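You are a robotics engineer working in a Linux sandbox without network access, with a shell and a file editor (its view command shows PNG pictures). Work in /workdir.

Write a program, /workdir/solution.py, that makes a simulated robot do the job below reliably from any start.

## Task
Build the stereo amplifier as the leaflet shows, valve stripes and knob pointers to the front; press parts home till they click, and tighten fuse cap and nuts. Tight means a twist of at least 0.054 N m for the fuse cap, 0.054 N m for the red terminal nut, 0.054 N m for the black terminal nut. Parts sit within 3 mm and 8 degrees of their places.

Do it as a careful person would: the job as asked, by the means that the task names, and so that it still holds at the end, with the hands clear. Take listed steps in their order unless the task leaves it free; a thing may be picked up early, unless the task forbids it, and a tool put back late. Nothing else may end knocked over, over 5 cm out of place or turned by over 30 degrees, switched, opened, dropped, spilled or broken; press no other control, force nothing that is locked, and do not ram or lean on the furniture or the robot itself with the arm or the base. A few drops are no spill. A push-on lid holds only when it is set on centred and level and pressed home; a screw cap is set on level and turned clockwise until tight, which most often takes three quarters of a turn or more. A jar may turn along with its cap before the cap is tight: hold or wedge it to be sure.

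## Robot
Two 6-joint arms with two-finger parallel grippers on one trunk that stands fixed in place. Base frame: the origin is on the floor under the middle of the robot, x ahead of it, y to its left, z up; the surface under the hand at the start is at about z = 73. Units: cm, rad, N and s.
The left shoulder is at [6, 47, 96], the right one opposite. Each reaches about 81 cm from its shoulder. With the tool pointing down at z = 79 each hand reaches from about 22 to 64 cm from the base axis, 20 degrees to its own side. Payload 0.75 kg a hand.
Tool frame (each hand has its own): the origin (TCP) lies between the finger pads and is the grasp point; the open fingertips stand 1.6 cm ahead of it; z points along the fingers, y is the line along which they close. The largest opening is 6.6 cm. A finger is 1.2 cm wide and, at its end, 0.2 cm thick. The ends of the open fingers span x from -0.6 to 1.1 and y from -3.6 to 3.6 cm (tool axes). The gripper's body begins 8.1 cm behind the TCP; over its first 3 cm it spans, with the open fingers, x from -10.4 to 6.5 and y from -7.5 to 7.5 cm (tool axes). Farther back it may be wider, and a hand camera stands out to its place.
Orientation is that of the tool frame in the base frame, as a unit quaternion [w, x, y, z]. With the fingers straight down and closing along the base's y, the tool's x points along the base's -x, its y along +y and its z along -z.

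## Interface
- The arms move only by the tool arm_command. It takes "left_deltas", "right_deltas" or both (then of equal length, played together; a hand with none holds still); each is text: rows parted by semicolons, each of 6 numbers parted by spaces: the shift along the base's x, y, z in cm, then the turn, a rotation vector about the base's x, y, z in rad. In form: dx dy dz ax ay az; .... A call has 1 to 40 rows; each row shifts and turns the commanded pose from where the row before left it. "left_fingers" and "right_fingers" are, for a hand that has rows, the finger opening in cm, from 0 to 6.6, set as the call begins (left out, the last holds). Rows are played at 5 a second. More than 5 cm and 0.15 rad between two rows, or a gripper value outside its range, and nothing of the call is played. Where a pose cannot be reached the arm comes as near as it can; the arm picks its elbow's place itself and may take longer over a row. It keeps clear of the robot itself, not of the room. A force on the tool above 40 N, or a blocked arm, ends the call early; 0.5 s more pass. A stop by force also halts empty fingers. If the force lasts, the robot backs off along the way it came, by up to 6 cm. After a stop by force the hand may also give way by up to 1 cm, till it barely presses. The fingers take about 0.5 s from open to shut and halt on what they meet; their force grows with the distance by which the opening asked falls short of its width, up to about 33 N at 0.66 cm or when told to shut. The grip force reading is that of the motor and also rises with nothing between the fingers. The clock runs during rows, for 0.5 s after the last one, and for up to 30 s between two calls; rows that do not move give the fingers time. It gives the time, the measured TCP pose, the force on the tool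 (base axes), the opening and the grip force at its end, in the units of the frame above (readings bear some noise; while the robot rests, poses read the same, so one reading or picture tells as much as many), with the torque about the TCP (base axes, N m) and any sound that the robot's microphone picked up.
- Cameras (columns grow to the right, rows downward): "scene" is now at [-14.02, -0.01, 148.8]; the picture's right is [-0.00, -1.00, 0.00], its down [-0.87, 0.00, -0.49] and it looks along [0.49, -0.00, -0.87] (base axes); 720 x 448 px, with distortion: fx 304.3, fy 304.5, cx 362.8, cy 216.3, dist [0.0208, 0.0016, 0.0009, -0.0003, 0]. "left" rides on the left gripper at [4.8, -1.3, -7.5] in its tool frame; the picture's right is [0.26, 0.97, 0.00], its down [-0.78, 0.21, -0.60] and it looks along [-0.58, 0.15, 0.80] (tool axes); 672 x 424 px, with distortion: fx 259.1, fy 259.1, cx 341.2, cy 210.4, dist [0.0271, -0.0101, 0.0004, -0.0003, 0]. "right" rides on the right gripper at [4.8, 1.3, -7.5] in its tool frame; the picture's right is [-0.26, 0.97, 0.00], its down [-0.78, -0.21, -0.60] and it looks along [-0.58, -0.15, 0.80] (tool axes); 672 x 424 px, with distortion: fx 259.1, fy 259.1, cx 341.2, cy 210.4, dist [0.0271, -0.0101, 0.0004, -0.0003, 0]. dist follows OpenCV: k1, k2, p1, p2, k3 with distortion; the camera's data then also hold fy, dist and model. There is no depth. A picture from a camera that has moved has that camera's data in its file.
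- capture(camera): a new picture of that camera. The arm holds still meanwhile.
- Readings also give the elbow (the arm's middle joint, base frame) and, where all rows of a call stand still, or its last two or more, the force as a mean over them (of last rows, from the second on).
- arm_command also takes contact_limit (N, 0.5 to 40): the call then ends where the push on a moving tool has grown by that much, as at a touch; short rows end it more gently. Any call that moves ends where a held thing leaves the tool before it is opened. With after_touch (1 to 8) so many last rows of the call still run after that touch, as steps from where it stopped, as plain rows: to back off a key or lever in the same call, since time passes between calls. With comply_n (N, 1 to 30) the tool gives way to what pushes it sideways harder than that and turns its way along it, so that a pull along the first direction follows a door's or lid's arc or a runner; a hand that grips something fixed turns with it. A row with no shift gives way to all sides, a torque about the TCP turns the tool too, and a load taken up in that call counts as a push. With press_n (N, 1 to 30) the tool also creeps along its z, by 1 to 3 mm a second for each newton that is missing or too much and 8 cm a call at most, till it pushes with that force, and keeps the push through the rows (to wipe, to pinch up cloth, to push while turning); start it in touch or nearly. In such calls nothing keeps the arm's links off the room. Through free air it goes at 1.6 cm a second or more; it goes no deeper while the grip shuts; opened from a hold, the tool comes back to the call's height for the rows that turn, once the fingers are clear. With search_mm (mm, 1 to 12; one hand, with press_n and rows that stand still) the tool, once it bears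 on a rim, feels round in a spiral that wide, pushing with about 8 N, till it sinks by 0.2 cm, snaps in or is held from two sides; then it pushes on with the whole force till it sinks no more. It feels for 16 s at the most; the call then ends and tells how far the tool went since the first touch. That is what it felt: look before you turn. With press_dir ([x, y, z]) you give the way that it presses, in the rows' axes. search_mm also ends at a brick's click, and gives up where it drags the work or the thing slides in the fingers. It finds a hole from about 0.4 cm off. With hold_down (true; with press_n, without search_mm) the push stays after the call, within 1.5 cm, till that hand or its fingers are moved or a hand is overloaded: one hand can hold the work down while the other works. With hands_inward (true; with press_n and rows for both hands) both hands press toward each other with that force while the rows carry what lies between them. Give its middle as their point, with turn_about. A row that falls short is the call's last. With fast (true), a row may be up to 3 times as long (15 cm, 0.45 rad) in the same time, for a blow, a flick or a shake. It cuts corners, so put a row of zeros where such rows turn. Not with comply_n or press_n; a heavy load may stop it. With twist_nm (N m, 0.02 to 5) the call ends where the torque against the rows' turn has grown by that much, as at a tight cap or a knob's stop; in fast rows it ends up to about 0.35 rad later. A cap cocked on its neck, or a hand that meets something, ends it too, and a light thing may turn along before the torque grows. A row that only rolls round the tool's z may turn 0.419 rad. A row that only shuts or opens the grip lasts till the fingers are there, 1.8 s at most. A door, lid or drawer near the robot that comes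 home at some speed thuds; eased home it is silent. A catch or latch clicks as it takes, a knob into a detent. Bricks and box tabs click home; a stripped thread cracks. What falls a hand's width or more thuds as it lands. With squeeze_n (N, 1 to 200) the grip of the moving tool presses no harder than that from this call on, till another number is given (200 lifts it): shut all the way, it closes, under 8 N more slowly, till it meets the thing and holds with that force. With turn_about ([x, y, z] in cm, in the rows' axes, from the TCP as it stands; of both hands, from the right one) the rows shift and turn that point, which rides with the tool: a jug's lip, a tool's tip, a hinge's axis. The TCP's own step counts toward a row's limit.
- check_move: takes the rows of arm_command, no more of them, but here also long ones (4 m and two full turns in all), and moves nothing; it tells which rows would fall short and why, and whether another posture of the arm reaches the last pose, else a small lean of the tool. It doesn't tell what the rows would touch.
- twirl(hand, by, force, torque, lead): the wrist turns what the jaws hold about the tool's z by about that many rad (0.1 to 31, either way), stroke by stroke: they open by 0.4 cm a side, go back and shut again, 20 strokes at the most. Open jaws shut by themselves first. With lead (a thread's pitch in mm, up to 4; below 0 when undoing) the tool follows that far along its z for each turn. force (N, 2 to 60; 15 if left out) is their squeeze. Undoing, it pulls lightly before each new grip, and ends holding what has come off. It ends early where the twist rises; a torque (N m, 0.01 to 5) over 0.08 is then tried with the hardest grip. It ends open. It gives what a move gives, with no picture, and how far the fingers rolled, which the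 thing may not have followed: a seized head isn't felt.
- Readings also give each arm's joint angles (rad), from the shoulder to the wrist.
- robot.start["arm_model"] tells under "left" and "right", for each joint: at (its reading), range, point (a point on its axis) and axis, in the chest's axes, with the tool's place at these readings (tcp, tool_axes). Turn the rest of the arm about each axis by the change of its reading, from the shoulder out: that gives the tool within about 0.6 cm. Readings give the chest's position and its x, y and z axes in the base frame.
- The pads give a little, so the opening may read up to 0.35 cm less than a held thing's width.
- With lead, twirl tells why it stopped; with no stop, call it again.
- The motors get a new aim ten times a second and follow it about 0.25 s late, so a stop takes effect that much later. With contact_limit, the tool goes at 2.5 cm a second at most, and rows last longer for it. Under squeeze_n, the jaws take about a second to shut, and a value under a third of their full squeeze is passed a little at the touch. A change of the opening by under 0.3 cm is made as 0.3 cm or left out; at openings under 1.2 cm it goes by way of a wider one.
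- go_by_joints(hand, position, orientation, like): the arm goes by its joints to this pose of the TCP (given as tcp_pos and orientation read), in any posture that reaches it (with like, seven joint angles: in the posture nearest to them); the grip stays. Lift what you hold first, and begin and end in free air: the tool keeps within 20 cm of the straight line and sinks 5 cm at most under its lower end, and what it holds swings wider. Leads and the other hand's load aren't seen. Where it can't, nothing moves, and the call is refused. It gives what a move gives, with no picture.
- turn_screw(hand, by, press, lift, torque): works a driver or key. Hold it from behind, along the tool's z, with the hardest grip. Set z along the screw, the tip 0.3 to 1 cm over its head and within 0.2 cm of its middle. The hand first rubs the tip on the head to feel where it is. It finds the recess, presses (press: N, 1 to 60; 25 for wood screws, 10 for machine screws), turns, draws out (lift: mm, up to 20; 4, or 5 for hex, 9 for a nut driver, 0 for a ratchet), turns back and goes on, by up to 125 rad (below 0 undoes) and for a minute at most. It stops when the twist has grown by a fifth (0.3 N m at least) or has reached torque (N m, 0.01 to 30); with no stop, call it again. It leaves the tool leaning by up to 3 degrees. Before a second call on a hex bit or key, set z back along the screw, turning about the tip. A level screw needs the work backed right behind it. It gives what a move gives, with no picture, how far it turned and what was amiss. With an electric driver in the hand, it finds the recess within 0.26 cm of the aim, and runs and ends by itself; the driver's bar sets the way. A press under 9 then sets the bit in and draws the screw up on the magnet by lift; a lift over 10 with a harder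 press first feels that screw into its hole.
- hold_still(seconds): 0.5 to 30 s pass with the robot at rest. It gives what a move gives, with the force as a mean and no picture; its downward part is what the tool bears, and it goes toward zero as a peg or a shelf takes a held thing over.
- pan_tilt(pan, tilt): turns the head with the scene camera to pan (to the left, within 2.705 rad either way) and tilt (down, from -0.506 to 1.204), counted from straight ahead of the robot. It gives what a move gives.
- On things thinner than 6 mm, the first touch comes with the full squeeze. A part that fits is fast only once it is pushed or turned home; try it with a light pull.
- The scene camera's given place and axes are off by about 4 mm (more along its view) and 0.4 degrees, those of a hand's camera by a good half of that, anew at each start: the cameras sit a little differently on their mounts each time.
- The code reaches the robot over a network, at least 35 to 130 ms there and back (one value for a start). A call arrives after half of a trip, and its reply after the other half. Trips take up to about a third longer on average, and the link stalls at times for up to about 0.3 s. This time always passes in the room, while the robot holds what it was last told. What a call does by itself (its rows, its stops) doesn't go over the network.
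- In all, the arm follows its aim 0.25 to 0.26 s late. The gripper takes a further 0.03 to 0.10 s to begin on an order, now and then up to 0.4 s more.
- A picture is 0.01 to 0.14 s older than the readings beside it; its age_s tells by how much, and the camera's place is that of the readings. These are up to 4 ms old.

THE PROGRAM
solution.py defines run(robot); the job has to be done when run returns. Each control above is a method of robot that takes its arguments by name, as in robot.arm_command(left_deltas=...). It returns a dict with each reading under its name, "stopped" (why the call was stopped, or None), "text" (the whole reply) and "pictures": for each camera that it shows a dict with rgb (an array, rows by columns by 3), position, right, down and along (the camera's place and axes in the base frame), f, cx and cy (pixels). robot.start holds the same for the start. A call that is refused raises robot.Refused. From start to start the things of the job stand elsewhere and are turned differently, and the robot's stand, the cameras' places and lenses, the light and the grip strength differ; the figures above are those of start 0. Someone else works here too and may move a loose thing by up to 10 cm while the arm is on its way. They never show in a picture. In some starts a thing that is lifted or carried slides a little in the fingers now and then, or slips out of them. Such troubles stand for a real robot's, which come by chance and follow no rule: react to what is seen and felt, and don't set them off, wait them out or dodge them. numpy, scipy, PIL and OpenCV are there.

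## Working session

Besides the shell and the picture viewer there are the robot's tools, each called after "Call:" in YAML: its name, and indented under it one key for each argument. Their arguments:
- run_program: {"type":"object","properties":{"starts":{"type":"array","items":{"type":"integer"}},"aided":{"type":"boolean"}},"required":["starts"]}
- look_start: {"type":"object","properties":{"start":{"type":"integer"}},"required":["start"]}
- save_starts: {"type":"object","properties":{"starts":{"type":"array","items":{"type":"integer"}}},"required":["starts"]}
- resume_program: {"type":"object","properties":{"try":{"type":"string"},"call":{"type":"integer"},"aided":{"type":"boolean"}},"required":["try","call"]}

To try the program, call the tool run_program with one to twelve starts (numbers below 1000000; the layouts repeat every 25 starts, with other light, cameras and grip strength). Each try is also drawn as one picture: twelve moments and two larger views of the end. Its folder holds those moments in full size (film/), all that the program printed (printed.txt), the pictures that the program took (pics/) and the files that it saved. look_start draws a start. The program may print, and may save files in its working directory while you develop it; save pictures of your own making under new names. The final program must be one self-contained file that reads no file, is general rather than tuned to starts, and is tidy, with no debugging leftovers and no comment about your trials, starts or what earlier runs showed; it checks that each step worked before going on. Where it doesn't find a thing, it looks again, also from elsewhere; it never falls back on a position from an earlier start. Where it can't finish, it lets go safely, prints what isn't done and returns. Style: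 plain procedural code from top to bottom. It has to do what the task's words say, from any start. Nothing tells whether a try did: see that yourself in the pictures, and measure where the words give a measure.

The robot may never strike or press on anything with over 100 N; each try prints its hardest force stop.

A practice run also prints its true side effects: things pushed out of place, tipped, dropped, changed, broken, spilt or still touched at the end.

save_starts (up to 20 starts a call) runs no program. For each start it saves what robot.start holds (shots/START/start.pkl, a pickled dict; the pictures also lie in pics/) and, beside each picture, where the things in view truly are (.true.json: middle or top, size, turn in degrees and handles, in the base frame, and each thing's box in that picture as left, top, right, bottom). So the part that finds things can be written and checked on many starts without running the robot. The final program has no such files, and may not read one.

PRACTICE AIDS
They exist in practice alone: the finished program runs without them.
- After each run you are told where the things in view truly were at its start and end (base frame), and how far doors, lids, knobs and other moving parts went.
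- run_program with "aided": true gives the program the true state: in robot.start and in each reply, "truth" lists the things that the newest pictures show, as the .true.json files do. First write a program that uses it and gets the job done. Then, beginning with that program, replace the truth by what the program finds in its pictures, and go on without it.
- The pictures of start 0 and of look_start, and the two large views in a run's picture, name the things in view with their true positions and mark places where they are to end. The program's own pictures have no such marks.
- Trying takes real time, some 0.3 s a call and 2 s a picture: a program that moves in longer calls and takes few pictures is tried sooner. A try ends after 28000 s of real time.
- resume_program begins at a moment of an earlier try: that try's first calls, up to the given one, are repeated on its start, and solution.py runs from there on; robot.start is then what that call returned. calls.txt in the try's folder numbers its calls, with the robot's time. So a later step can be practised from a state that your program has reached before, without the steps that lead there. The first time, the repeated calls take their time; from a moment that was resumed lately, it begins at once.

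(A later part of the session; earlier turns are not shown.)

```bash
cd /workdir && cat src/42_parts.py src/45_gripper.py src/50_arms.py
```

```text
# ---------------------------------------------------------------------------
# The parts. A part's origin is the middle of the face that it is seated on; as
# fitted, its z points up and its stripe or pointer faces -x.
# ---------------------------------------------------------------------------

ball = lambda h, r, z, c: cylinder(0, 0, h - z, h + z, r, c)
BLUE, CREAM, GREEN, IRON = (50, 80, 165), (240, 225, 190), (60, 190, 90), (85, 85, 92)


def kind(solids, radius, grip, rise, fastening="click", symmetry=24, rests=("standing", "lying")):
    """Radius and height of the grip, the rise that frees it from its seat, and its like ways round."""
    model = joined(solids)
    return {"model": model, "radius": radius, "grip": grip, "rise": rise, "fastening": fastening,
            "symmetry": symmetry, "rests": rests,
            "foot": np.min(model["centre"][:, 2] - model["half"][:, 2]),
            "top": np.max(model["centre"][:, 2] + model["half"][:, 2])}


def nut(colour):
    return kind([cylinder(0, 0, 0.3, 1.6, 0.88, colour), cylinder(0, 0, 0, 0.3, 0.62, colour),
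                 cylinder(0, 0, -0.005, 1.605, 0.27, HOLE)], 0.9, 1.05, 1.05, "screw")


KINDS = {
    "cartridge fuse": kind([cylinder(0, 0, 0, 3.2, 0.3, SHINY)], 0.3, 2.8, 1.65, "loose", rests=()),
    "pilot lamp jewel": kind([cylinder(0, 0, 0, 0.8, 0.9, SHINY), ball(0.8, 0.7, 0.6, GREEN),
                              cylinder(0, 0, -0.7, 0, 0.45, SHINY)], 0.9, 0.45, 0.7, rests=("rack",)),
    "fuse cap": kind([cylinder(0, 0, 0, 2.5, 0.98, BLACK)], 1.0, 1.6, 0.7, "screw"),
    "black terminal nut": nut(BLACK),
    "red terminal nut": nut(RED),
    "pointer knob": kind([cylinder(0, 0, 0, 2.05, 1.42, CREAM), box(-0.8, 0, 2.05, 2.06, 1.3, 0.24, BLACK)],
                         1.45, 1.3, 1.4, symmetry=1, rests=("standing",)),
    "output transformer": kind([box(0, 0, 0, 5.1, 5.2, 5.2, IRON, fillet=0.3)]
                               + [cylinder(0, y, -1.1, 0, 0.2, BRASS) for y in (-1.5, 1.5)],
                               2.6, 2.7, 1.1, symmetry=2, rests=("lying",)),
    "smoothing capacitor": kind([cylinder(0, 0, 0, 5.78, 1.5, BLUE, fillet=0.15),
                                 cylinder(0, 0, 5.78, 5.8, 1.25, WHITE)], 1.5, 4.0, 1.15),
    "small driver valve": kind([cylinder(0, 0, 0, 4.0, 1.05, SHINY), ball(4.0, 1.05, 0.95, SHINY),
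                                cylinder(0, 0, -0.65, 0, 0.6, SHINY, weight=0)],
                               1.05, 3.2, 0.65, symmetry=1, rests=("rack",)),
    "valve shield": kind([cylinder(0, 0, 0, 6.3, 1.4, SHINY)], 1.4, 4.6, 5.9),
    "output valve": kind([cylinder(0, 0, 0, 1.9, 1.5, BROWN), cylinder(0, 0, 1.9, 6.6, 1.55, SHINY),
                          ball(6.6, 1.55, 1.45, SHINY), cylinder(0, 0, -1.35, 0, 0.95, SHINY, weight=0)],
                         1.55, 5.8, 1.35, symmetry=1, rests=("rack",)),
    "rectifier valve": kind([cylinder(0, 0, 0, 1.9, 1.5, BROWN), ball(5.3, 2.0, 3.75, SHINY),
                             cylinder(0, 0, -1.35, 0, 0.95, SHINY, weight=0)],
                            2.0, 5.0, 1.35, symmetry=1, rests=("rack",)),
}

# The leaflet's steps: each part and its seat on the chassis.
STEPS = [("cartridge fuse", (-6.4, 0, 0.1)),
         ("fuse cap", (-6.4, 0, 1.05)), ("pilot lamp jewel", (-4.2, -15, 0.75)),
         ("red terminal nut", (-1.8, 15, 0.7)), ("black terminal nut", (-6.4, 15, 0.7)),
         ("pointer knob", (-6, -9.8, 0.2)), ("pointer knob", (-6, 9.8, 0.2)),
         ("output transformer", (7, -13.3, 1.15)), ("output transformer", (7, 13.3, 1.15)),
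         ("smoothing capacitor", (7, -7, 0.05)), ("smoothing capacitor", (7, 7, 0.05)),
         ("small driver valve", (-2.6, 5.3, 0.92)), ("small driver valve", (-2.6, -5.3, 0.92)),
         ("valve shield", (-2.6, 5.3, 0.05)), ("valve shield", (-2.6, -5.3, 0.05)),
         ("output valve", (0, -10.5, 1.45)), ("rectifier valve", (0, 0, 1.45)), ("output valve", (0, 10.5, 1.45))]

# The holes of the racks: where a part that stands in one has its origin.
RACK_HOLES = [("output valve", (7.3, 39, -3.65)), ("output valve", (7.3, 31.5, -3.65)),
              ("rectifier valve", (7.3, 24, -3.65)),
              ("small driver valve", (7.3, -23, -4.04)), ("small driver valve", (7.3, -29.5, -4.04)),
              ("cartridge fuse", (7.3, -35.5, MAT_LEVEL)), ("pilot lamp jewel", (7.3, -40.5, -4.04))]


def on_bench(position, turn=None):
    return WORLD["bench"] @ frame(position, turn)


def new_part(name, pose):
    return dict(KINDS[name], name=name, pose=pose, hand=None, fitted=False)


def part_pose(part):
    """Where a part is. The pose of a held part is kept in its hand's tool frame."""
    return true_tool(part["hand"]) @ part["pose"] if part["hand"] else part["pose"]


def middle_of(part, pose=None):
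    return apply(part_pose(part) if pose is None else pose, Z * part["top"] / 2)


def parts_model(*left_out):
    return joined([chosen(WORLD["fixtures"], slice(0))]
                  + [placed(part["model"], part_pose(part)) for part in WORLD["parts"]
                     if not any(part is other for other in left_out)])


def obstacles(*left_out):
    return joined([WORLD["fixtures"], WORLD["surroundings"], parts_model(*left_out)])
# ---------------------------------------------------------------------------
# The shape of a hand, in its tool frame.
# ---------------------------------------------------------------------------

FINGERTIP = np.array([0.35, 0.0, 1.55])
WIDE_OPEN = 6.6
# Sections of a finger: z, its span along x, and how far out from the tip its two faces lie.
FINGER = np.array([[1.55, -0.12, 0.8, 0.0, 0.12], [-3.3, -2.15, 1.8, 0.5, 2.3], [-4.3, -2.55, 2.65, 0.6, 2.6],
                   [-5.4, -2.9, 2.85, 0.7, 2.75], [-6.1, -2.1, 2.05, 0.75, 2.75], [-8.0, -2.1, 2.05, 0.75, 2.75]])


def hand_balls():
    """Balls that fill a shut hand, and which way each moves as it opens. Those far from the tip are padded."""
    balls = []
    for z, count in ((1.5, 3), (1.05, 3), (0.5, 2), (-0.2, 2), (-1.1, 2), (-2.2, 2), (-3.5, 3), (-5.0, 3), (-7.0, 2)):
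        left, right, inner, outer = (np.interp(-z, -FINGER[:, 0], column) for column in FINGER.T[1:])
        half = (outer - inner) / 2
        balls += [(x, side * (inner + half), z, 1.15 * half, side)
                  for x in np.linspace(left + half, right - half, count) for side in (-1, 1)]
    balls += [(x, y, -9.3, 1.8, 0) for x in (-1.6, 0.9) for y in np.linspace(-6.2, 6.2, 6)]
    balls += [(x, y, z, radius, 0) for y in (-1.4, 1.4) for x, z, radius in (
        (5.15, -8.2, 1.0), (-9.6, -10.3, 0.55), (-10.3, -11.9, 1.0), (-7.8, -11.8, 1.9))]
    balls += [(-5, 0, -12, 1.8, 0), (-1.3, 0, -12.5, 3, 0), (0, 0, -16, 4.3, 0), (0, 0, -20, 3.8, 0)]
    balls = np.array(balls)
    balls[:, 3] += 0.03 * np.linalg.norm(balls[:, :3] - FINGERTIP, axis=1)
    return balls[:, :4], np.outer(balls[:, 4], (0, 0.5, 0, 0))


SHUT_HAND, HAND_SPREAD = hand_balls()


def moved_balls(poses, balls):
    """Balls carried by a pose, or by each of several poses."""
    points = balls[:, :3] @ np.swapaxes(poses[..., :3, :3], -1, -2) + poses[..., None, :3, 3]
    return np.concatenate([points, np.broadcast_to(balls[:, 3:], points.shape[:-1] + (1,))], -1)


def finger_pieces(opening):
    """The corners of small blocks that cover both fingers."""
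    heights = np.array([1.6, 1.1, 0.6, 0, -0.7, -1.5, -2.4, -3.3, -4.3, -5.4, -6.1, -8])
    left, right, inner, outer = (np.interp(-heights, -FINGER[:, 0], column) for column in FINGER.T[1:])
    across = np.linspace(left - 0.1, right + 0.1, 4)
    return np.array([[(across[i + a, k + b], side * (opening / 2 + y), heights[k + b])
                      for a in (0, 1) for b in (0, 1) for y in (inner[k + b] - 0.08, outer[k + b] + 0.25)]
                     for i in range(3) for k in range(len(heights) - 1) for side in (-1, 1)])
# ---------------------------------------------------------------------------
# Driving the arms. The joints sag and trail their aims by their friction, and
# their readings are off by amounts that are estimated from pictures of the bench.
# ---------------------------------------------------------------------------

WORLD = {}
ARMS = {}
# For each joint, in rad or rad per N m: sag under weight, friction, its growth with weight, give under a push.
SAG = np.array([0, 2.3, 1.9, 6, 6, 0]) * 1e-3
FRICTION = np.array([2.3, 7.5, 6, 2.2, 3.6, 2.8]) * 1e-3
LOAD_FRICTION = np.array([0, 1.1, 0.5, 2, 2.5, 0]) * 1e-3
GIVE = np.array([3, 3, 3, 15, 10, 60]) * 1e-3
# Joint offsets, camera mount (shift, turn) and arm base (shift, turn).
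ERROR_SPREAD = np.repeat([0.015, 0.06, 0.2, 0.004, 1.5, 0.012], 3)
STILL = np.zeros(6)
NEIGHBOURS = np.mgrid[-4:5, -4:5, -4:5].reshape(3, -1).T


def read_joints(reply, hand):
    """Joint angles, sharpened by the finer readings of the tool and the elbow."""
    q = np.delete(np.array(reply[hand + "_joint angles"], float), 2)
    tool, points, axes = arm_chain(hand, q)
    elbow = np.cross(axes, points[2] - points) * (np.arange(6) < 2)[:, None]
    slopes = np.vstack([np.cross(axes, tool[:3, 3] - points).T, elbow.T, 10 * np.eye(6)])
    misses = np.r_[reply[hand + "_tcp_pos"] - tool[:3, 3], reply[hand + "_elbow"] - points[2], np.zeros(6)]
    return q + np.linalg.lstsq(slopes, misses, rcond=None)[0]


def note_readings(reply):
    for hand, arm in ARMS.items():
        arm.update(q=read_joints(reply, hand), opening=reply[hand + "_opening"],
                   force=np.array(reply[hand + "_force"], float))
    for line in reply["text"].splitlines():
        if line.startswith("heard") and ("snap" in line or "click" in line):
            WORLD["clicks"] += 1


def usual_slack(hand, q):
    """The leads of the aim at which each joint begins to turn back, and to turn on."""
    tool, points, axes = arm_chain(hand, q)
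    weights = ((7.8, 0.35 * points[0] + 0.65 * points[2], 1), (10.9, (points[2] + points[3]) / 2, 2),
               (11.0, points[3] + 8.6 * tool[:3, 2], 4))
    load = sum(np.sum(np.cross(middle - points, -Z * weight / 100) * axes, 1) * (np.arange(6) <= last)
               for weight, middle, last in weights)
    return np.outer((-1, 1), FRICTION + LOAD_FRICTION * np.abs(load)) - SAG * load


def set_up_arms(robot):
    WORLD.clear()
    WORLD.update(robot=robot, parts=[], clicks=0)
    for hand in SIDE:
        q = read_joints(robot.start, hand)
        mount = inverse(tool_pose(hand, q)) @ stated_camera_pose(robot.start["pictures"][hand])
        slack = usual_slack(hand, q)
        ARMS[hand] = {"aim": q + slack.mean(0), "slack": slack, "heading": np.zeros(6), "stated mount": mount,
                      "errors": np.zeros(18), "doubt": np.diag(ERROR_SPREAD ** 2), "sightings": [],
                      "local error": np.eye(4), "load": None}
    note_readings(robot.start)


def base_error(hand):
    arm = ARMS[hand]
    shift, turn = arm["errors"][12:15], arm["errors"][15:]
    return arm["local error"] @ frame(shoulder(hand) + shift, rot(turn)) @ frame(-shoulder(hand))


def true_tool(hand, q=None):
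    """Where the tool truly is at the given, or else the present, joint readings."""
    arm = ARMS[hand]
    return base_error(hand) @ tool_pose(hand, (arm["q"] if q is None else q) + arm["errors"][:6])


def camera_mount(hand):
    return nudged(ARMS[hand]["stated mount"], ARMS[hand]["errors"][6:12])


def joints_for(hand, poses, margin=0.05):
    """The joint readings at which the tool truly has each pose; NaN where it is out of reach."""
    return inverse_kinematics(hand, inverse(base_error(hand)) @ poses, ARMS[hand]["errors"][:6], margin)


def point_slopes(hand, point):
    """How a point of the tool moves with each joint."""
    tool, points, axes = arm_chain(hand, ARMS[hand]["q"] + ARMS[hand]["errors"][:6])
    return np.cross(axes, apply(tool, point) - points)


def command(hand, rows, fingers=None, **options):
    if fingers is not None:
        options[hand + "_fingers"] = float(np.clip(fingers, 0, WIDE_OPEN))
    text = "; ".join(" ".join("%.5f" % value for value in row) for row in rows)
    reply = WORLD["robot"].arm_command(**{hand + "_deltas": text}, **options)
    note_readings(reply)
    reply["cut short"] = bool(reply["stopped"]) or "out of reach" in reply["text"]
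    if reply["cut short"]:
        arm = ARMS[hand]
        arm.update(aim=arm["q"], slack=usual_slack(hand, arm["q"]), heading=np.zeros(6))
    return reply


def play(hand, aims, pace=1.0, rest=0, **options):
    """Sends the arm's aim through the given joint angles, then lets it rest for some rows."""
    arm = ARMS[hand]
    rows, pose = [], tool_pose(hand, arm["aim"])
    for aim in aims:
        step = difference(tool_pose(hand, aim), pose)
        count = 1 + int(max(np.linalg.norm(step[:3]) / 4, np.linalg.norm(step[3:]) / 0.135,
                            np.abs(aim - arm["aim"]).max() / 0.22) / pace)
        while True:
            poses = [pose] + [tool_pose(hand, q) for q in np.linspace(arm["aim"], aim, count + 1)[1:]]
            steps = np.array([difference(b, a) for a, b in zip(poses, poses[1:])])
            if np.all(np.linalg.norm(steps.reshape(-1, 2, 3), axis=2) < (4.8, 0.145)):
                break
            count += 1
        rows += list(steps)
        arm["aim"], pose = aim, poses[-1]
    rows += [STILL] * rest
    for first in range(0, len(rows), 40):
        reply = command(hand, rows[first:first + 40], **options)
        if reply["cut short"]:
            break
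    return reply


def drive(hand, path, **options):
    """Moves through joint readings, with each aim set ahead by the joints' slack."""
    arm = ARMS[hand]
    aims, before, heading = [], arm["q"], arm["heading"]
    for q in path:
        heading = np.where(np.abs(q - before) > 0.002, np.sign(q - before), heading)
        slack = usual_slack(hand, q)
        aims.append(q + slack.mean(0) + heading * np.ptp(slack, axis=0) / 2)
        before = q
    reply = play(hand, aims, **options)
    if not reply["cut short"]:
        settled = (path[-1] - arm["q"]).clip(-0.03, 0.03) if options.get("rest") else 0
        arm.update(slack=slack + settled, heading=heading)
    return reply


def learn_slack(hand, before, free):
    """A joint that has just moved is at one end of its slack; in free air none is beyond it."""
    arm = ARMS[hand]
    moved, lead = arm["q"] - before, arm["aim"] - arm["q"]
    for j in range(6):
        end = int(lead[j] > arm["slack"][:, j].mean())
        way, surplus = 2 * end - 1, lead[j] - arm["slack"][end, j]
        if moved[j] * way > 0.0015 or surplus * way > 0:
            if free or surplus * way < 0 or j not in (1, 2):
                arm["slack"][slice(None) if way == arm["heading"][j] else end, j] += surplus
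            if moved[j] * way > 0.0015:
                arm["heading"][j] = way


def shift_to(hand, point, target, free=True):
    """Brings a point of the tool to a place nearby. The aim is only shifted, as turns are played coarsely."""
    arm = ARMS[hand]
    tool, points, axes = arm_chain(hand, arm["aim"])
    per_shift = np.linalg.inv(np.hstack([np.cross(axes, tool[:3, 3] - points), axes]))[:3]
    slopes = point_slopes(hand, point)
    miss = target - apply(true_tool(hand), point)
    shift, before = miss, arm["q"]
    for step in (0.3, 0.1, 0.04, 0.015):
        shifts = shift + step * NEIGHBOURS
        lead = arm["aim"] - arm["q"] + shifts @ per_shift
        left = (miss - (lead - lead.clip(*arm["slack"])) @ slopes) * (1, 1, 0.3)
        shift = shifts[np.argmin(np.sum(left ** 2 + 0.004 * (shifts - miss) ** 2, 1))]
    count = 1 + int(np.linalg.norm(shift) / 0.7)
    aim = inverse_kinematics(hand, shifted(tool, shift), 0, -0.15)
    if not np.isnan(aim[0]) and not command(hand, [np.r_[shift / count, 0, 0, 0]] * count + [STILL])["cut short"]:
        arm["aim"] = aim
        learn_slack(hand, before, free)
    return target - apply(true_tool(hand), point)


def downward_push(hand, point):
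    """How hard a point of the tool presses down, in N, going by the shoulder's lead."""
    arm = ARMS[hand]
    surplus = arm["aim"][1] - arm["q"][1] - arm["slack"][1, 1]
    return surplus / GIVE[1] / (-point_slopes(hand, point)[1, 2] / 100)
```

```bash
cd /workdir && cat src/52_paths.py src/55_locate.py src/57_survey.py src/60_plan.py
```

```text
# ---------------------------------------------------------------------------
# Paths that keep clear of the bench, the parts and the other arm.
# ---------------------------------------------------------------------------

def arm_balls(hand, q, opening, loaded=True):
    """Balls that fill a hand, its forearm and what it holds."""
    arm = ARMS[hand]
    tool, points, _ = arm_chain(hand, q + arm["errors"][:6])
    balls = [moved_balls(tool, SHUT_HAND + opening * HAND_SPREAD),
             np.column_stack([np.linspace(points[3], points[2], 6)[1:], np.full(5, 4.5)])]
    if loaded and arm["load"]:
        part = arm["load"]
        radius = np.linalg.norm(part["model"]["half"][0, :2]) if part["symmetry"] == 2 else part["radius"]
        heights = np.linspace(part["foot"] + 0.6 * radius, part["top"] - 0.6 * radius, 5)
        balls.append(moved_balls(tool @ part["pose"], np.array([(0, 0, z, radius) for z in heights])))
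    return moved_balls(base_error(hand), np.vstack(balls))


def arm_model(hand):
    balls = arm_balls(hand, ARMS[hand]["q"], ARMS[hand]["opening"])
    return joined([solid(BALL, b[:3], [b[3] + 0.7] * 3, SHINY, weight=0) for b in balls if b[3] > 0.4])


def all_obstacles(hand):
    return joined([obstacles(ARMS[hand]["load"]), arm_model(OTHER[hand])])


def rising(hand, q, height):
    """Joint readings that lift the tool straight up, or about the shoulder where that is out of reach."""
    path, count = [q], int(np.ceil(height / 2))
    for _ in range(count):
        pose = true_tool(hand, path[-1])
        lifted = joints_for(hand, shifted(pose, Z * height / count))
        if np.isnan(lifted[0]):
            lifted = path[-1].copy()
            lifted[1] -= height / count / np.linalg.norm(pose[:3, 3] - shoulder(hand))
        path.append(lifted)
    return path


def way_to(hand, start, goal, opening, model):
    """Joint readings that lead up, across and down to the goal with room to spare, or None."""
    ups, downs = rising(hand, start, 16), rising(hand, goal, 16)
    own = [room(model, np.array([arm_balls(hand, q, opening) for q in path]), 2).min(1) for path in (ups, downs)]
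    usable = [np.minimum.accumulate(r) > min(r[0], 0.5) - 0.15 for r in own]
    for i, j in sorted(itertools.product((0, 1, 2, 4, 6, 8), repeat=2), key=sum):
        count = 2 + int(np.abs(ups[i] - downs[j]) @ (50, 40, 30, 15, 15, 10) / 3)
        needed = min(1.2, 0.1 * count)
        if usable[0][i] and usable[1][j] and min(own[0][i], own[1][j]) > needed:
            balls = np.array([arm_balls(hand, q, opening) for q in np.linspace(ups[i], downs[j], count)])
            if room(model, balls, 2).min() > needed:
                return ups[1:i + 1] + downs[j::-1]
    return None


def home_joints(hand):
    return inverse_kinematics(hand, frame((26, 38 * SIDE[hand], 105), DOWN), 0, 0)


def travel(hand, goal, fingers=None):
    """Takes the arm to the given joint readings. Tells whether it got there."""
    arm, model = ARMS[hand], all_obstacles(hand)
    if np.isnan(goal[0]):
        return False
    if np.abs(goal - arm["q"]).max() > 0.3:
        arm["local error"] = np.eye(4)
    opening = max(arm["opening"], fingers or 0)
    for _ in range(3):
        path = way_to(hand, arm["q"], goal, opening, model)
        if path is None:
            legs = [way_to(hand, a, b, opening, model)
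                    for a, b in ((arm["q"], home_joints(hand)), (home_joints(hand), goal))]
            if None in legs:
                return False
            path = legs[0] + legs[1]
        drive(hand, path, fingers=fingers, rest=2)
        if np.linalg.norm(difference(true_tool(hand, goal), true_tool(hand)) * np.repeat([1, 12], 3)) < 2:
            return True
    return False


def go_home(hand):
    return np.abs(ARMS[hand]["q"] - home_joints(hand)).max() < 0.1 or travel(hand, home_joints(hand))


def lift(hand, height, **options):
    return drive(hand, rising(hand, ARMS[hand]["q"], height)[1:], pace=0.25, **options)


def lower(hand, point, target, heights, tolerance):
    """Lowers a point of the tool in steps onto a place, correcting sideways at each. Gives the last miss."""
    for height in heights:
        miss = shift_to(hand, point, target + height * Z)
    for _ in range(5):
        if np.linalg.norm(miss * (1, 1, 0.5)) < tolerance:
            break
        miss = shift_to(hand, point, target + heights[-1] * Z)
    return miss
# ---------------------------------------------------------------------------
# Finding where a camera is from the bench's edges, and calibrating the arms.
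# ---------------------------------------------------------------------------

VIEW_DOUBT = np.diag(np.repeat([0.03, 0.0008], 3) ** 2)
# Lines of sight of a hand's camera that pass its open fingers, and how unwelcome each is.
CLEAR_SIGHTS = np.array([(0, -0.5, 1), (0, -0.25, 1), (0, 0.15, 1)])
SIGHT_COSTS = np.array([0, 0.1, 0.5])


def hues(rgb):
    """Brightness and two colour ratios, on scales where a change of light is a shift."""
    red, green, blue = np.moveaxis(np.log(np.maximum(rgb, 0) + 12), -1, 0)
    return np.stack([0.2 * (red + green + blue), 2 * (red - blue), 2 * (2 * green - red - blue)], -1)


def pixel_grid(view, step):
    pixels = np.mgrid[4:view["size"][0]:step, 4:view["size"][1]:step].reshape(2, -1).T.astype(float)
    return pixels[in_sight(view, pixels)]


def best_likeness(view, points, colours, moves):
    """Of several rigid moves of coloured points, the one after which the picture looks most like them."""
    picture = hues(cv2.GaussianBlur(view["image"], (0, 0), 1.5))
    expected = hues(colours)
    scores = []
    for move in moves:
        pixels = project(view, apply(move, points))
        shown = in_sight(view, pixels)
        if shown.mean() < 0.3:
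            scores.append(-1)
            continue
        a, b = sample(picture, pixels[shown]), expected[shown]
        a, b = a - a.mean(0), b - b.mean(0)
        scores.append(np.sum(a * b) / np.sqrt(np.sum(a * a) * np.sum(b * b) + 1e-9))
    return moves[int(np.argmax(scores))]


def roughly_align(view, model, pivot):
    """Turns a view about a pivot until its colours agree with the model."""
    eye, ways = view["pose"][:3, 3], unit(rays(view, pixel_grid(view, 9)))
    first, depth, normal = cast(model, eye, ways)
    colours = shaded(model, first, normal)
    known = (colours[:, 0] >= 0) & (depth < 45)
    points, move = (eye + ways * depth[:, None])[known], np.eye(4)
    for step, count in ((0.045, 4), (0.015, 2)):
        turns = np.array(list(itertools.product(range(-count, count + 1), repeat=3))) * step
        move = best_likeness(view, points, colours[known],
                             [frame(pivot, rot(turn)) @ frame(-pivot) @ move for turn in turns])
    view["pose"] = inverse(move) @ view["pose"]


def align(view, model, others, spans, doubt):
    """Moves a view until the model's edges lie on the picture's. Gives what the picture told."""
    guess, firmness = view["pose"], np.linalg.inv(doubt)
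    for span in spans:
        expected = outline(view, model, others, 6 if span > 3 else 4)
        edges = find_edges(view, expected, span)
        for share in (0.7, 0.5, 0.3, 0.25):
            miss, slope = edge_errors(view, edges)
            slopes = -np.hstack([slope, np.cross(edges["point"] - view["pose"][:3, 3], slope)])
            weight = edges["weight"] * trust(miss, share * span + 0.3) * 2 / span
            told = {"pose": view["pose"], "firmness": slopes.T @ (slopes * weight[:, None]),
                    "pull": slopes.T @ (weight * miss)}
            view["pose"] = nudged(view["pose"], np.linalg.solve(
                told["firmness"] + firmness, told["pull"] - firmness @ difference(view["pose"], guess)))
    told["match"] = np.sum(edges["weight"] * trust(miss, 1.0)) / (expected["weight"].sum() + 10)
    return told


def camera_slopes(hand, q):
    """A hand camera's pose, and how it changes with each of the arm's errors."""
    base = base_error(hand)
    tool, points, axes = arm_chain(hand, q + ARMS[hand]["errors"][:6])
    camera = base @ tool @ camera_mount(hand)
    eye, turn, none = camera[:3, 3], tool[:3, :3], np.zeros((3, 3))
    shifts = [np.cross(axes, eye - apply(base, points)).T, turn, none, np.eye(3),
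              np.cross(np.eye(3), eye - shoulder(hand)).T]
    return camera, np.block([shifts, [axes.T, none, turn, none, np.eye(3)]])


def estimate_errors(hand):
    """Fits the arm's errors to the camera poses that pictures of the bench have told."""
    arm = ARMS[hand]
    settled = len(arm["sightings"]) > 6
    for _ in range(1 if settled else 3):
        firmness = np.diag(ERROR_SPREAD ** -2)
        pull = -firmness @ arm["errors"]
        for told in arm["sightings"]:
            camera, slopes = camera_slopes(hand, told["q"])
            soften = np.linalg.inv(np.eye(6) + told["firmness"] @ VIEW_DOUBT)
            strain = soften @ (told["pull"] + told["firmness"] @ difference(told["pose"], camera))
            weight = 1 / (1 + settled * strain @ VIEW_DOUBT @ strain / 6)
            firmness += weight * slopes.T @ soften @ told["firmness"] @ slopes
            pull += weight * slopes.T @ strain
        arm["doubt"] = np.linalg.inv(firmness)
        arm["errors"] = arm["errors"] + arm["doubt"] @ pull


def mark_robot(view):
    """Notes where, and how far off, a hand's view shows its own fingers and the other arm."""
    blocks = [apply(true_tool(hand), finger_pieces(arm["opening"])) for hand, arm in ARMS.items()]
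    other = OTHER[view["hand"]]
    balls = arm_balls(other, ARMS[other]["q"], ARMS[other]["opening"], loaded=False)
    balls = balls[np.linalg.norm(balls[:, :3] - true_tool(other)[:3, 3], axis=1) > 8.5]
    corners = np.array(list(itertools.product((-0.75, 0.75), repeat=3)))
    blocks = np.vstack(blocks + [balls[:, None, :3] + balls[:, None, 3:] * corners])
    local = apply(inverse(view["pose"]), blocks)
    pixels = (local[..., :2] / np.maximum(local[..., 2:], 0.3) * view["f"] + view["centre"]).astype(np.int32)
    depth = local[..., 2].mean(1)
    for k in np.argsort(-depth)[:np.sum(depth > 0)]:
        cv2.fillConvexPoly(view["robot depth"], cv2.convexHull(pixels[k]), float(depth[k]))


def take_view(hand):
    """A picture from a hand, placed by the bench's edges; it also refines the arm's calibration."""
    arm = ARMS[hand]
    view = make_view(WORLD["robot"].capture(camera=hand)["pictures"][hand])
    arm["local error"] = np.eye(4)
    guess, slopes = camera_slopes(hand, arm["q"])
    doubt = slopes @ arm["doubt"] @ slopes.T + VIEW_DOUBT
    blur = view["f"][0] * math.sqrt(np.trace(doubt[3:, 3:]) + np.trace(doubt[:3, :3]) / 400)
    view.update(pose=guess, hand=hand)
    mark_robot(view)
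    if blur > 15:
        roughly_align(view, WORLD["fixtures"], true_tool(hand)[:3, 3])
    spans = [span for span in (14, 9, 6, 4) if span < 3 * blur] + [2.5]
    told = align(view, WORLD["fixtures"], parts_model(), spans, doubt * (4 if blur > 3 else 1))
    view["match"] = told["match"]
    if told["match"] < 0.45:
        view["pose"] = guess
    elif len(arm["sightings"]) < 40 and all(np.abs(arm["q"] - old["q"]).max() > 0.15 for old in arm["sightings"]):
        arm["sightings"].append(dict(told, q=arm["q"]))
        estimate_errors(hand)
    arm["local error"] = view["pose"] @ inverse(camera_slopes(hand, arm["q"])[0])
    return view


def eyes_around(target, distances, elevations):
    """Places from which to look at a target."""
    distance, up, around = (a.ravel() for a in np.meshgrid(distances, np.radians(elevations), SPINS))
    return target + (distance * [np.cos(up) * np.cos(around), np.cos(up) * np.sin(around), np.sin(up)]).T


def share_seen(model, points, eyes):
    """For each eye, the share of the points that the model leaves in sight."""
    return np.mean([cast(model, point, eyes - point)[1] > np.linalg.norm(eyes - point, axis=1)
                    for point in points], 0)


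def look_from(hand, target, eyes, costs, novelty=0.0):
    """A view of a target from the cheapest of the given places that the hand's camera can get to, or None."""
    arm, mount = ARMS[hand], camera_mount(hand)
    sights = pointing(CLEAR_SIGHTS @ mount[:3, :3].T)
    holds = np.array([[rot(roll * Z) @ sight.T for roll in SPINS[::2]] for sight in sights])
    tools = np.tile(np.eye(4), (len(eyes),) + holds.shape[:2] + (1, 1))
    tools[..., :3, :3] = pointing(target - eyes)[:, None, None] @ holds
    tools[..., :3, 3] = eyes[:, None, None] - tools[..., :3, :3] @ mount[:3, 3]
    q = joints_for(hand, tools, 0.1)
    costs = costs[:, None, None] + SIGHT_COSTS[:, None] + 0.3 * posture_cost(q) + 0.1 * np.abs(q - arm["q"]).max(-1)
    for told in arm["sightings"] if novelty else []:
        costs += novelty * np.exp(-np.sum(((q - told["q"]) * (2, 2, 2, 1.5, 1.5, 0.6)) ** 2, -1) / 2)
    order = np.argsort(np.nan_to_num(costs, nan=np.inf), axis=None)[:np.isfinite(costs).sum()]
    model, tries = all_obstacles(hand), 0
    for some in np.array_split(order, 1 + len(order) // 200):
        balls = moved_balls(tools.reshape(-1, 4, 4)[some], SHUT_HAND + WIDE_OPEN * HAND_SPREAD)
        for k in some[room(model, balls, 2).min(-1, initial=2) > 1.3][:3]:
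            if travel(hand, q.reshape(-1, 6)[k], WIDE_OPEN):
                return take_view(hand)
            tries += 1
        if tries > 8:
            break
    return None


def find_bench():
    """Finds the chassis, and with it the mat and the racks, with the head's camera."""
    model = bench_model()
    eye = np.array([-40.0, 0, 70])
    ways = unit(np.mgrid[-17:18:1.2, -48:48:1.2, MAT_LEVEL:0:10].reshape(3, -1).T - eye)
    first, depth, normal = cast(model, eye, ways)
    points, colours = eye + ways * depth[:, None], shaded(model, first, normal)
    for pan, tilt in ((0, 0.9), (0.3, 0.8), (-0.3, 0.8)):
        WORLD["robot"].pan_tilt(pan=pan, tilt=tilt)
        view = make_view(WORLD["robot"].capture(camera="scene")["pictures"]["scene"])
        bench = frame((46, 0, TABLE_HEIGHT - TABLE_LEVEL))
        for step, count in ((2.5, 9), (1.0, 2), (0.4, 2)):
            span = range(-count, count + 1)
            moves = [nudged(bench, step * np.array([i, j, 0, 0, 0, 0.03 * k]))
                     for i in span for j in span for k in range(-2, 3)]
            bench = best_likeness(view, points, colours, moves)
        stated = view["pose"]
        told = align(view, placed(model, bench), None, (4, 3, 2), np.diag(np.repeat([1.0, 0.01], 3) ** 2))
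        if told["match"] > 0.3:
            bench = stated @ inverse(view["pose"]) @ bench
            WORLD["bench"] = frame((*bench[:2, 3], TABLE_HEIGHT - TABLE_LEVEL), rot(rotvec(bench) * Z))
            WORLD["fixtures"] = placed(model, WORLD["bench"])
            WORLD["surroundings"] = surroundings_model()
            return True
    return False
def calibrate_arms():
    """Each hand looks at the chassis in many postures, from well above it at first."""
    for hand in SIDE:
        drive(hand, [home_joints(hand)])
    for hand, side in SIDE.items():
        target = on_bench((-1, 7 * side, 0))[:3, 3]
        for distance in (24, 22, 18, 16, 16, 16):
            eyes = eyes_around(target, [distance], (45, 60, 75))
            look_from(hand, target, eyes, np.zeros(len(eyes)), novelty=3)
        go_home(hand)


def survey_views(distance, elevations):
    views = []
    for hand, side in SIDE.items():
        for x, y in ((-16, 8), (-16, 26), (-16, 43), (-2, 44), (13, 42), (11, 24), (-3, 26)):
            target = on_bench((x, y * side, MAT_LEVEL))[:3, 3]
            eyes = eyes_around(target, [distance], elevations)
            views.append(look_from(hand, target, eyes, -3 * eyes[:, 2] / distance, novelty=0.5))
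        go_home(hand)
    return [view for view in views if view]
# ---------------------------------------------------------------------------
# Choosing grasps. A part that no hand can take straight to its seat is set down
# on the way, turned or within the other hand's reach, and taken anew.
# ---------------------------------------------------------------------------

PITCHES = np.radians([0, 180] + [side * angle for side in (1, -1)
                                 for angle in (15, 25, 35, 45, 53, 60, 68, 90, 115, 127, 135, 150)])
FINGER_GAP = 0.55
TRANSFER_COST = 3.0


def pinch_point(part):
    """The point of the tool at which it pinches a part."""
    return FINGERTIP - Z * min(0.1 + 0.3 * part["radius"], 0.7)


def grasps(part):
    """Poses of the tool in the part's frame, by pitch (camera up if positive) and spin."""
    return np.array([[frame(part["grip"] * Z, rot(spin * Z) @ rot(pitch * Y) @ DOWN) for spin in SPINS]
                     for pitch in PITCHES]) @ frame(-pinch_point(part))


def posture_cost(q):
    cost = 2.0 * np.exp(-np.minimum(q - JOINT_LOW, JOINT_HIGH - q) / 0.22).sum(-1)
    return np.nan_to_num(cost + 0.03 * np.abs(q[..., 5]) + 0.1 * np.abs(q[..., 3]), nan=np.inf)


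def grasp_costs(part, tools, model, rise=2.0, roll=0.05):
    """For each hand and grasp, how awkward it is; infinite if it is out of reach or the hand has no room."""
    costs = np.full((2,) + tools.shape[:2], np.inf, np.float32)
    worth = (np.abs(tools[..., 2, 1]) < roll) & (tools[..., 2, 2] < -0.3)
    if part["symmetry"] == 2:
        worth &= np.arange(len(SPINS)) % 6 == 0
    for k, hand in enumerate(SIDE):
        low, high = (joints_for(hand, frame(z * Z) @ tools[worth], 0.1) for z in (0, rise))
        costs[k][worth] = (posture_cost(low) + posture_cost(high)) / 2
    worth &= np.isfinite(costs).any(0)
    tools = tools[worth]
    balls = SHUT_HAND + 2 * (part["radius"] + FINGER_GAP) * HAND_SPREAD
    spare = room(model, moved_balls(tools, balls), 1.0).min(-1, initial=1.0)
    costs[:, worth] += (np.where(spare > -0.05, 3 * np.exp(-spare.clip(-0.1) / 0.2), np.inf)
                        + 1.5 * (1 + tools[:, 2, 2]) + 8 * tools[:, 2, 1] ** 2)
    return costs


def ways_round(pose, costs, count):
    """A place's poses and grasp costs for so many equal turns of the part about its axis."""
    return [(pose @ turned(SPINS[k], Z), np.roll(costs, -k, 2)) for k in range(0, len(SPINS), len(SPINS) // count)]


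def free_spots(part, model):
    """Well spread places on the mat, in the bench's frame, where there is room for a part."""
    edge = 1.5 + part["top"] / 2
    spots = np.mgrid[MAT_X[0] + edge:4, MAT_Y[0] + edge:MAT_Y[1] - edge].reshape(2, -1).T
    points = apply(WORLD["bench"], np.column_stack([spots, np.full(len(spots), MAT_LEVEL + 0.8)]))
    upright = chosen(model, model["centre"][:, 2] > TABLE_HEIGHT + 1.05)
    spare = room(upright, np.column_stack([points, np.full(len(points), part["radius"])]), 6)
    spare -= 0.005 * np.abs(points[:, 1])
    found = []
    while spare.max() > 0.8 and len(found) < 16:
        found.append(spots[np.argmax(spare)])
        spare[np.linalg.norm(spots - found[-1], axis=1) < 5.5] = 0
    return found


def resting_places(part, model):
    places = []
    for x, y in free_spots(part, model):
        if "standing" in part["rests"]:
            places.append(on_bench((x, y, MAT_LEVEL)))
        if "lying" in part["rests"]:
            places += [on_bench((x, y, MAT_LEVEL + part["radius"]), rot(yaw * Z) @ rot(np.pi / 2 * Y))
                       @ frame(-part["top"] / 2 * Z) for yaw in SPINS[::2]]
    upright = chosen(model, model["centre"][:, 2] > TABLE_HEIGHT + 1.05)
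    body = np.array([(0, side * part["radius"], z, 0.5) for side in (-1, 0, 1)
                     for z in np.linspace(part["foot"], part["top"], 5)])
    places = [pose for pose in places if room(upright, moved_balls(pose, body), 1).min() > 0]
    holes = [on_bench(hole) for name, hole in RACK_HOLES if name == part["name"] and "rack" in part["rests"]]
    return places + [pose for pose in holes if room(parts_model(part), np.r_[pose[:3, 3] + Z, 1][None], 1) > 0]


def plan_transfer(part, seat):
    """The first move on the best way to a seat: its hand, grasp and where it puts the part. None if there is none."""
    model, table = obstacles(part), grasps(part)
    here = grasp_costs(part, part["pose"] @ table, model, roll=0.55)
    at_seat = grasp_costs(part, seat @ table, model, part["rise"] + 1.5)
    if part["fastening"] == "screw":
        at_seat = np.mean([np.roll(at_seat, k, 2) for k in range(5)], 0)
    options = [(pose, costs, True) for pose, costs in ways_round(seat, at_seat, part["symmetry"])]
    onward = np.min([costs for _, costs, _ in options], 0)
    if (here + onward).min() > 1.5 + TRANSFER_COST:
        rests = [way for pose in resting_places(part, model) for way in ways_round(
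            pose, grasp_costs(part, pose @ table, model) + 0.3 * (1 - pose[2, 2]), 4 if part["symmetry"] == 2 else 24)]
        for _ in range(2):
            remaining = [TRANSFER_COST + (costs + onward).min() for _, costs in rests]
            for (_, costs), extra in zip(rests, remaining):
                onward = np.minimum(onward, costs + extra)
        options += [(pose, costs + extra, False) for (pose, costs), extra in zip(rests, remaining)]
    place, costs, last = min(options, key=lambda option: (here + option[1]).min())
    k, pitch, spin = np.unravel_index(np.argmin(here + costs), here.shape)
    cost = (here + costs).min()
    if np.isinf(cost):
        return None
    return {"hand": list(SIDE)[k], "grasp": table[pitch, spin], "place": place, "last": last, "cost": cost}
```

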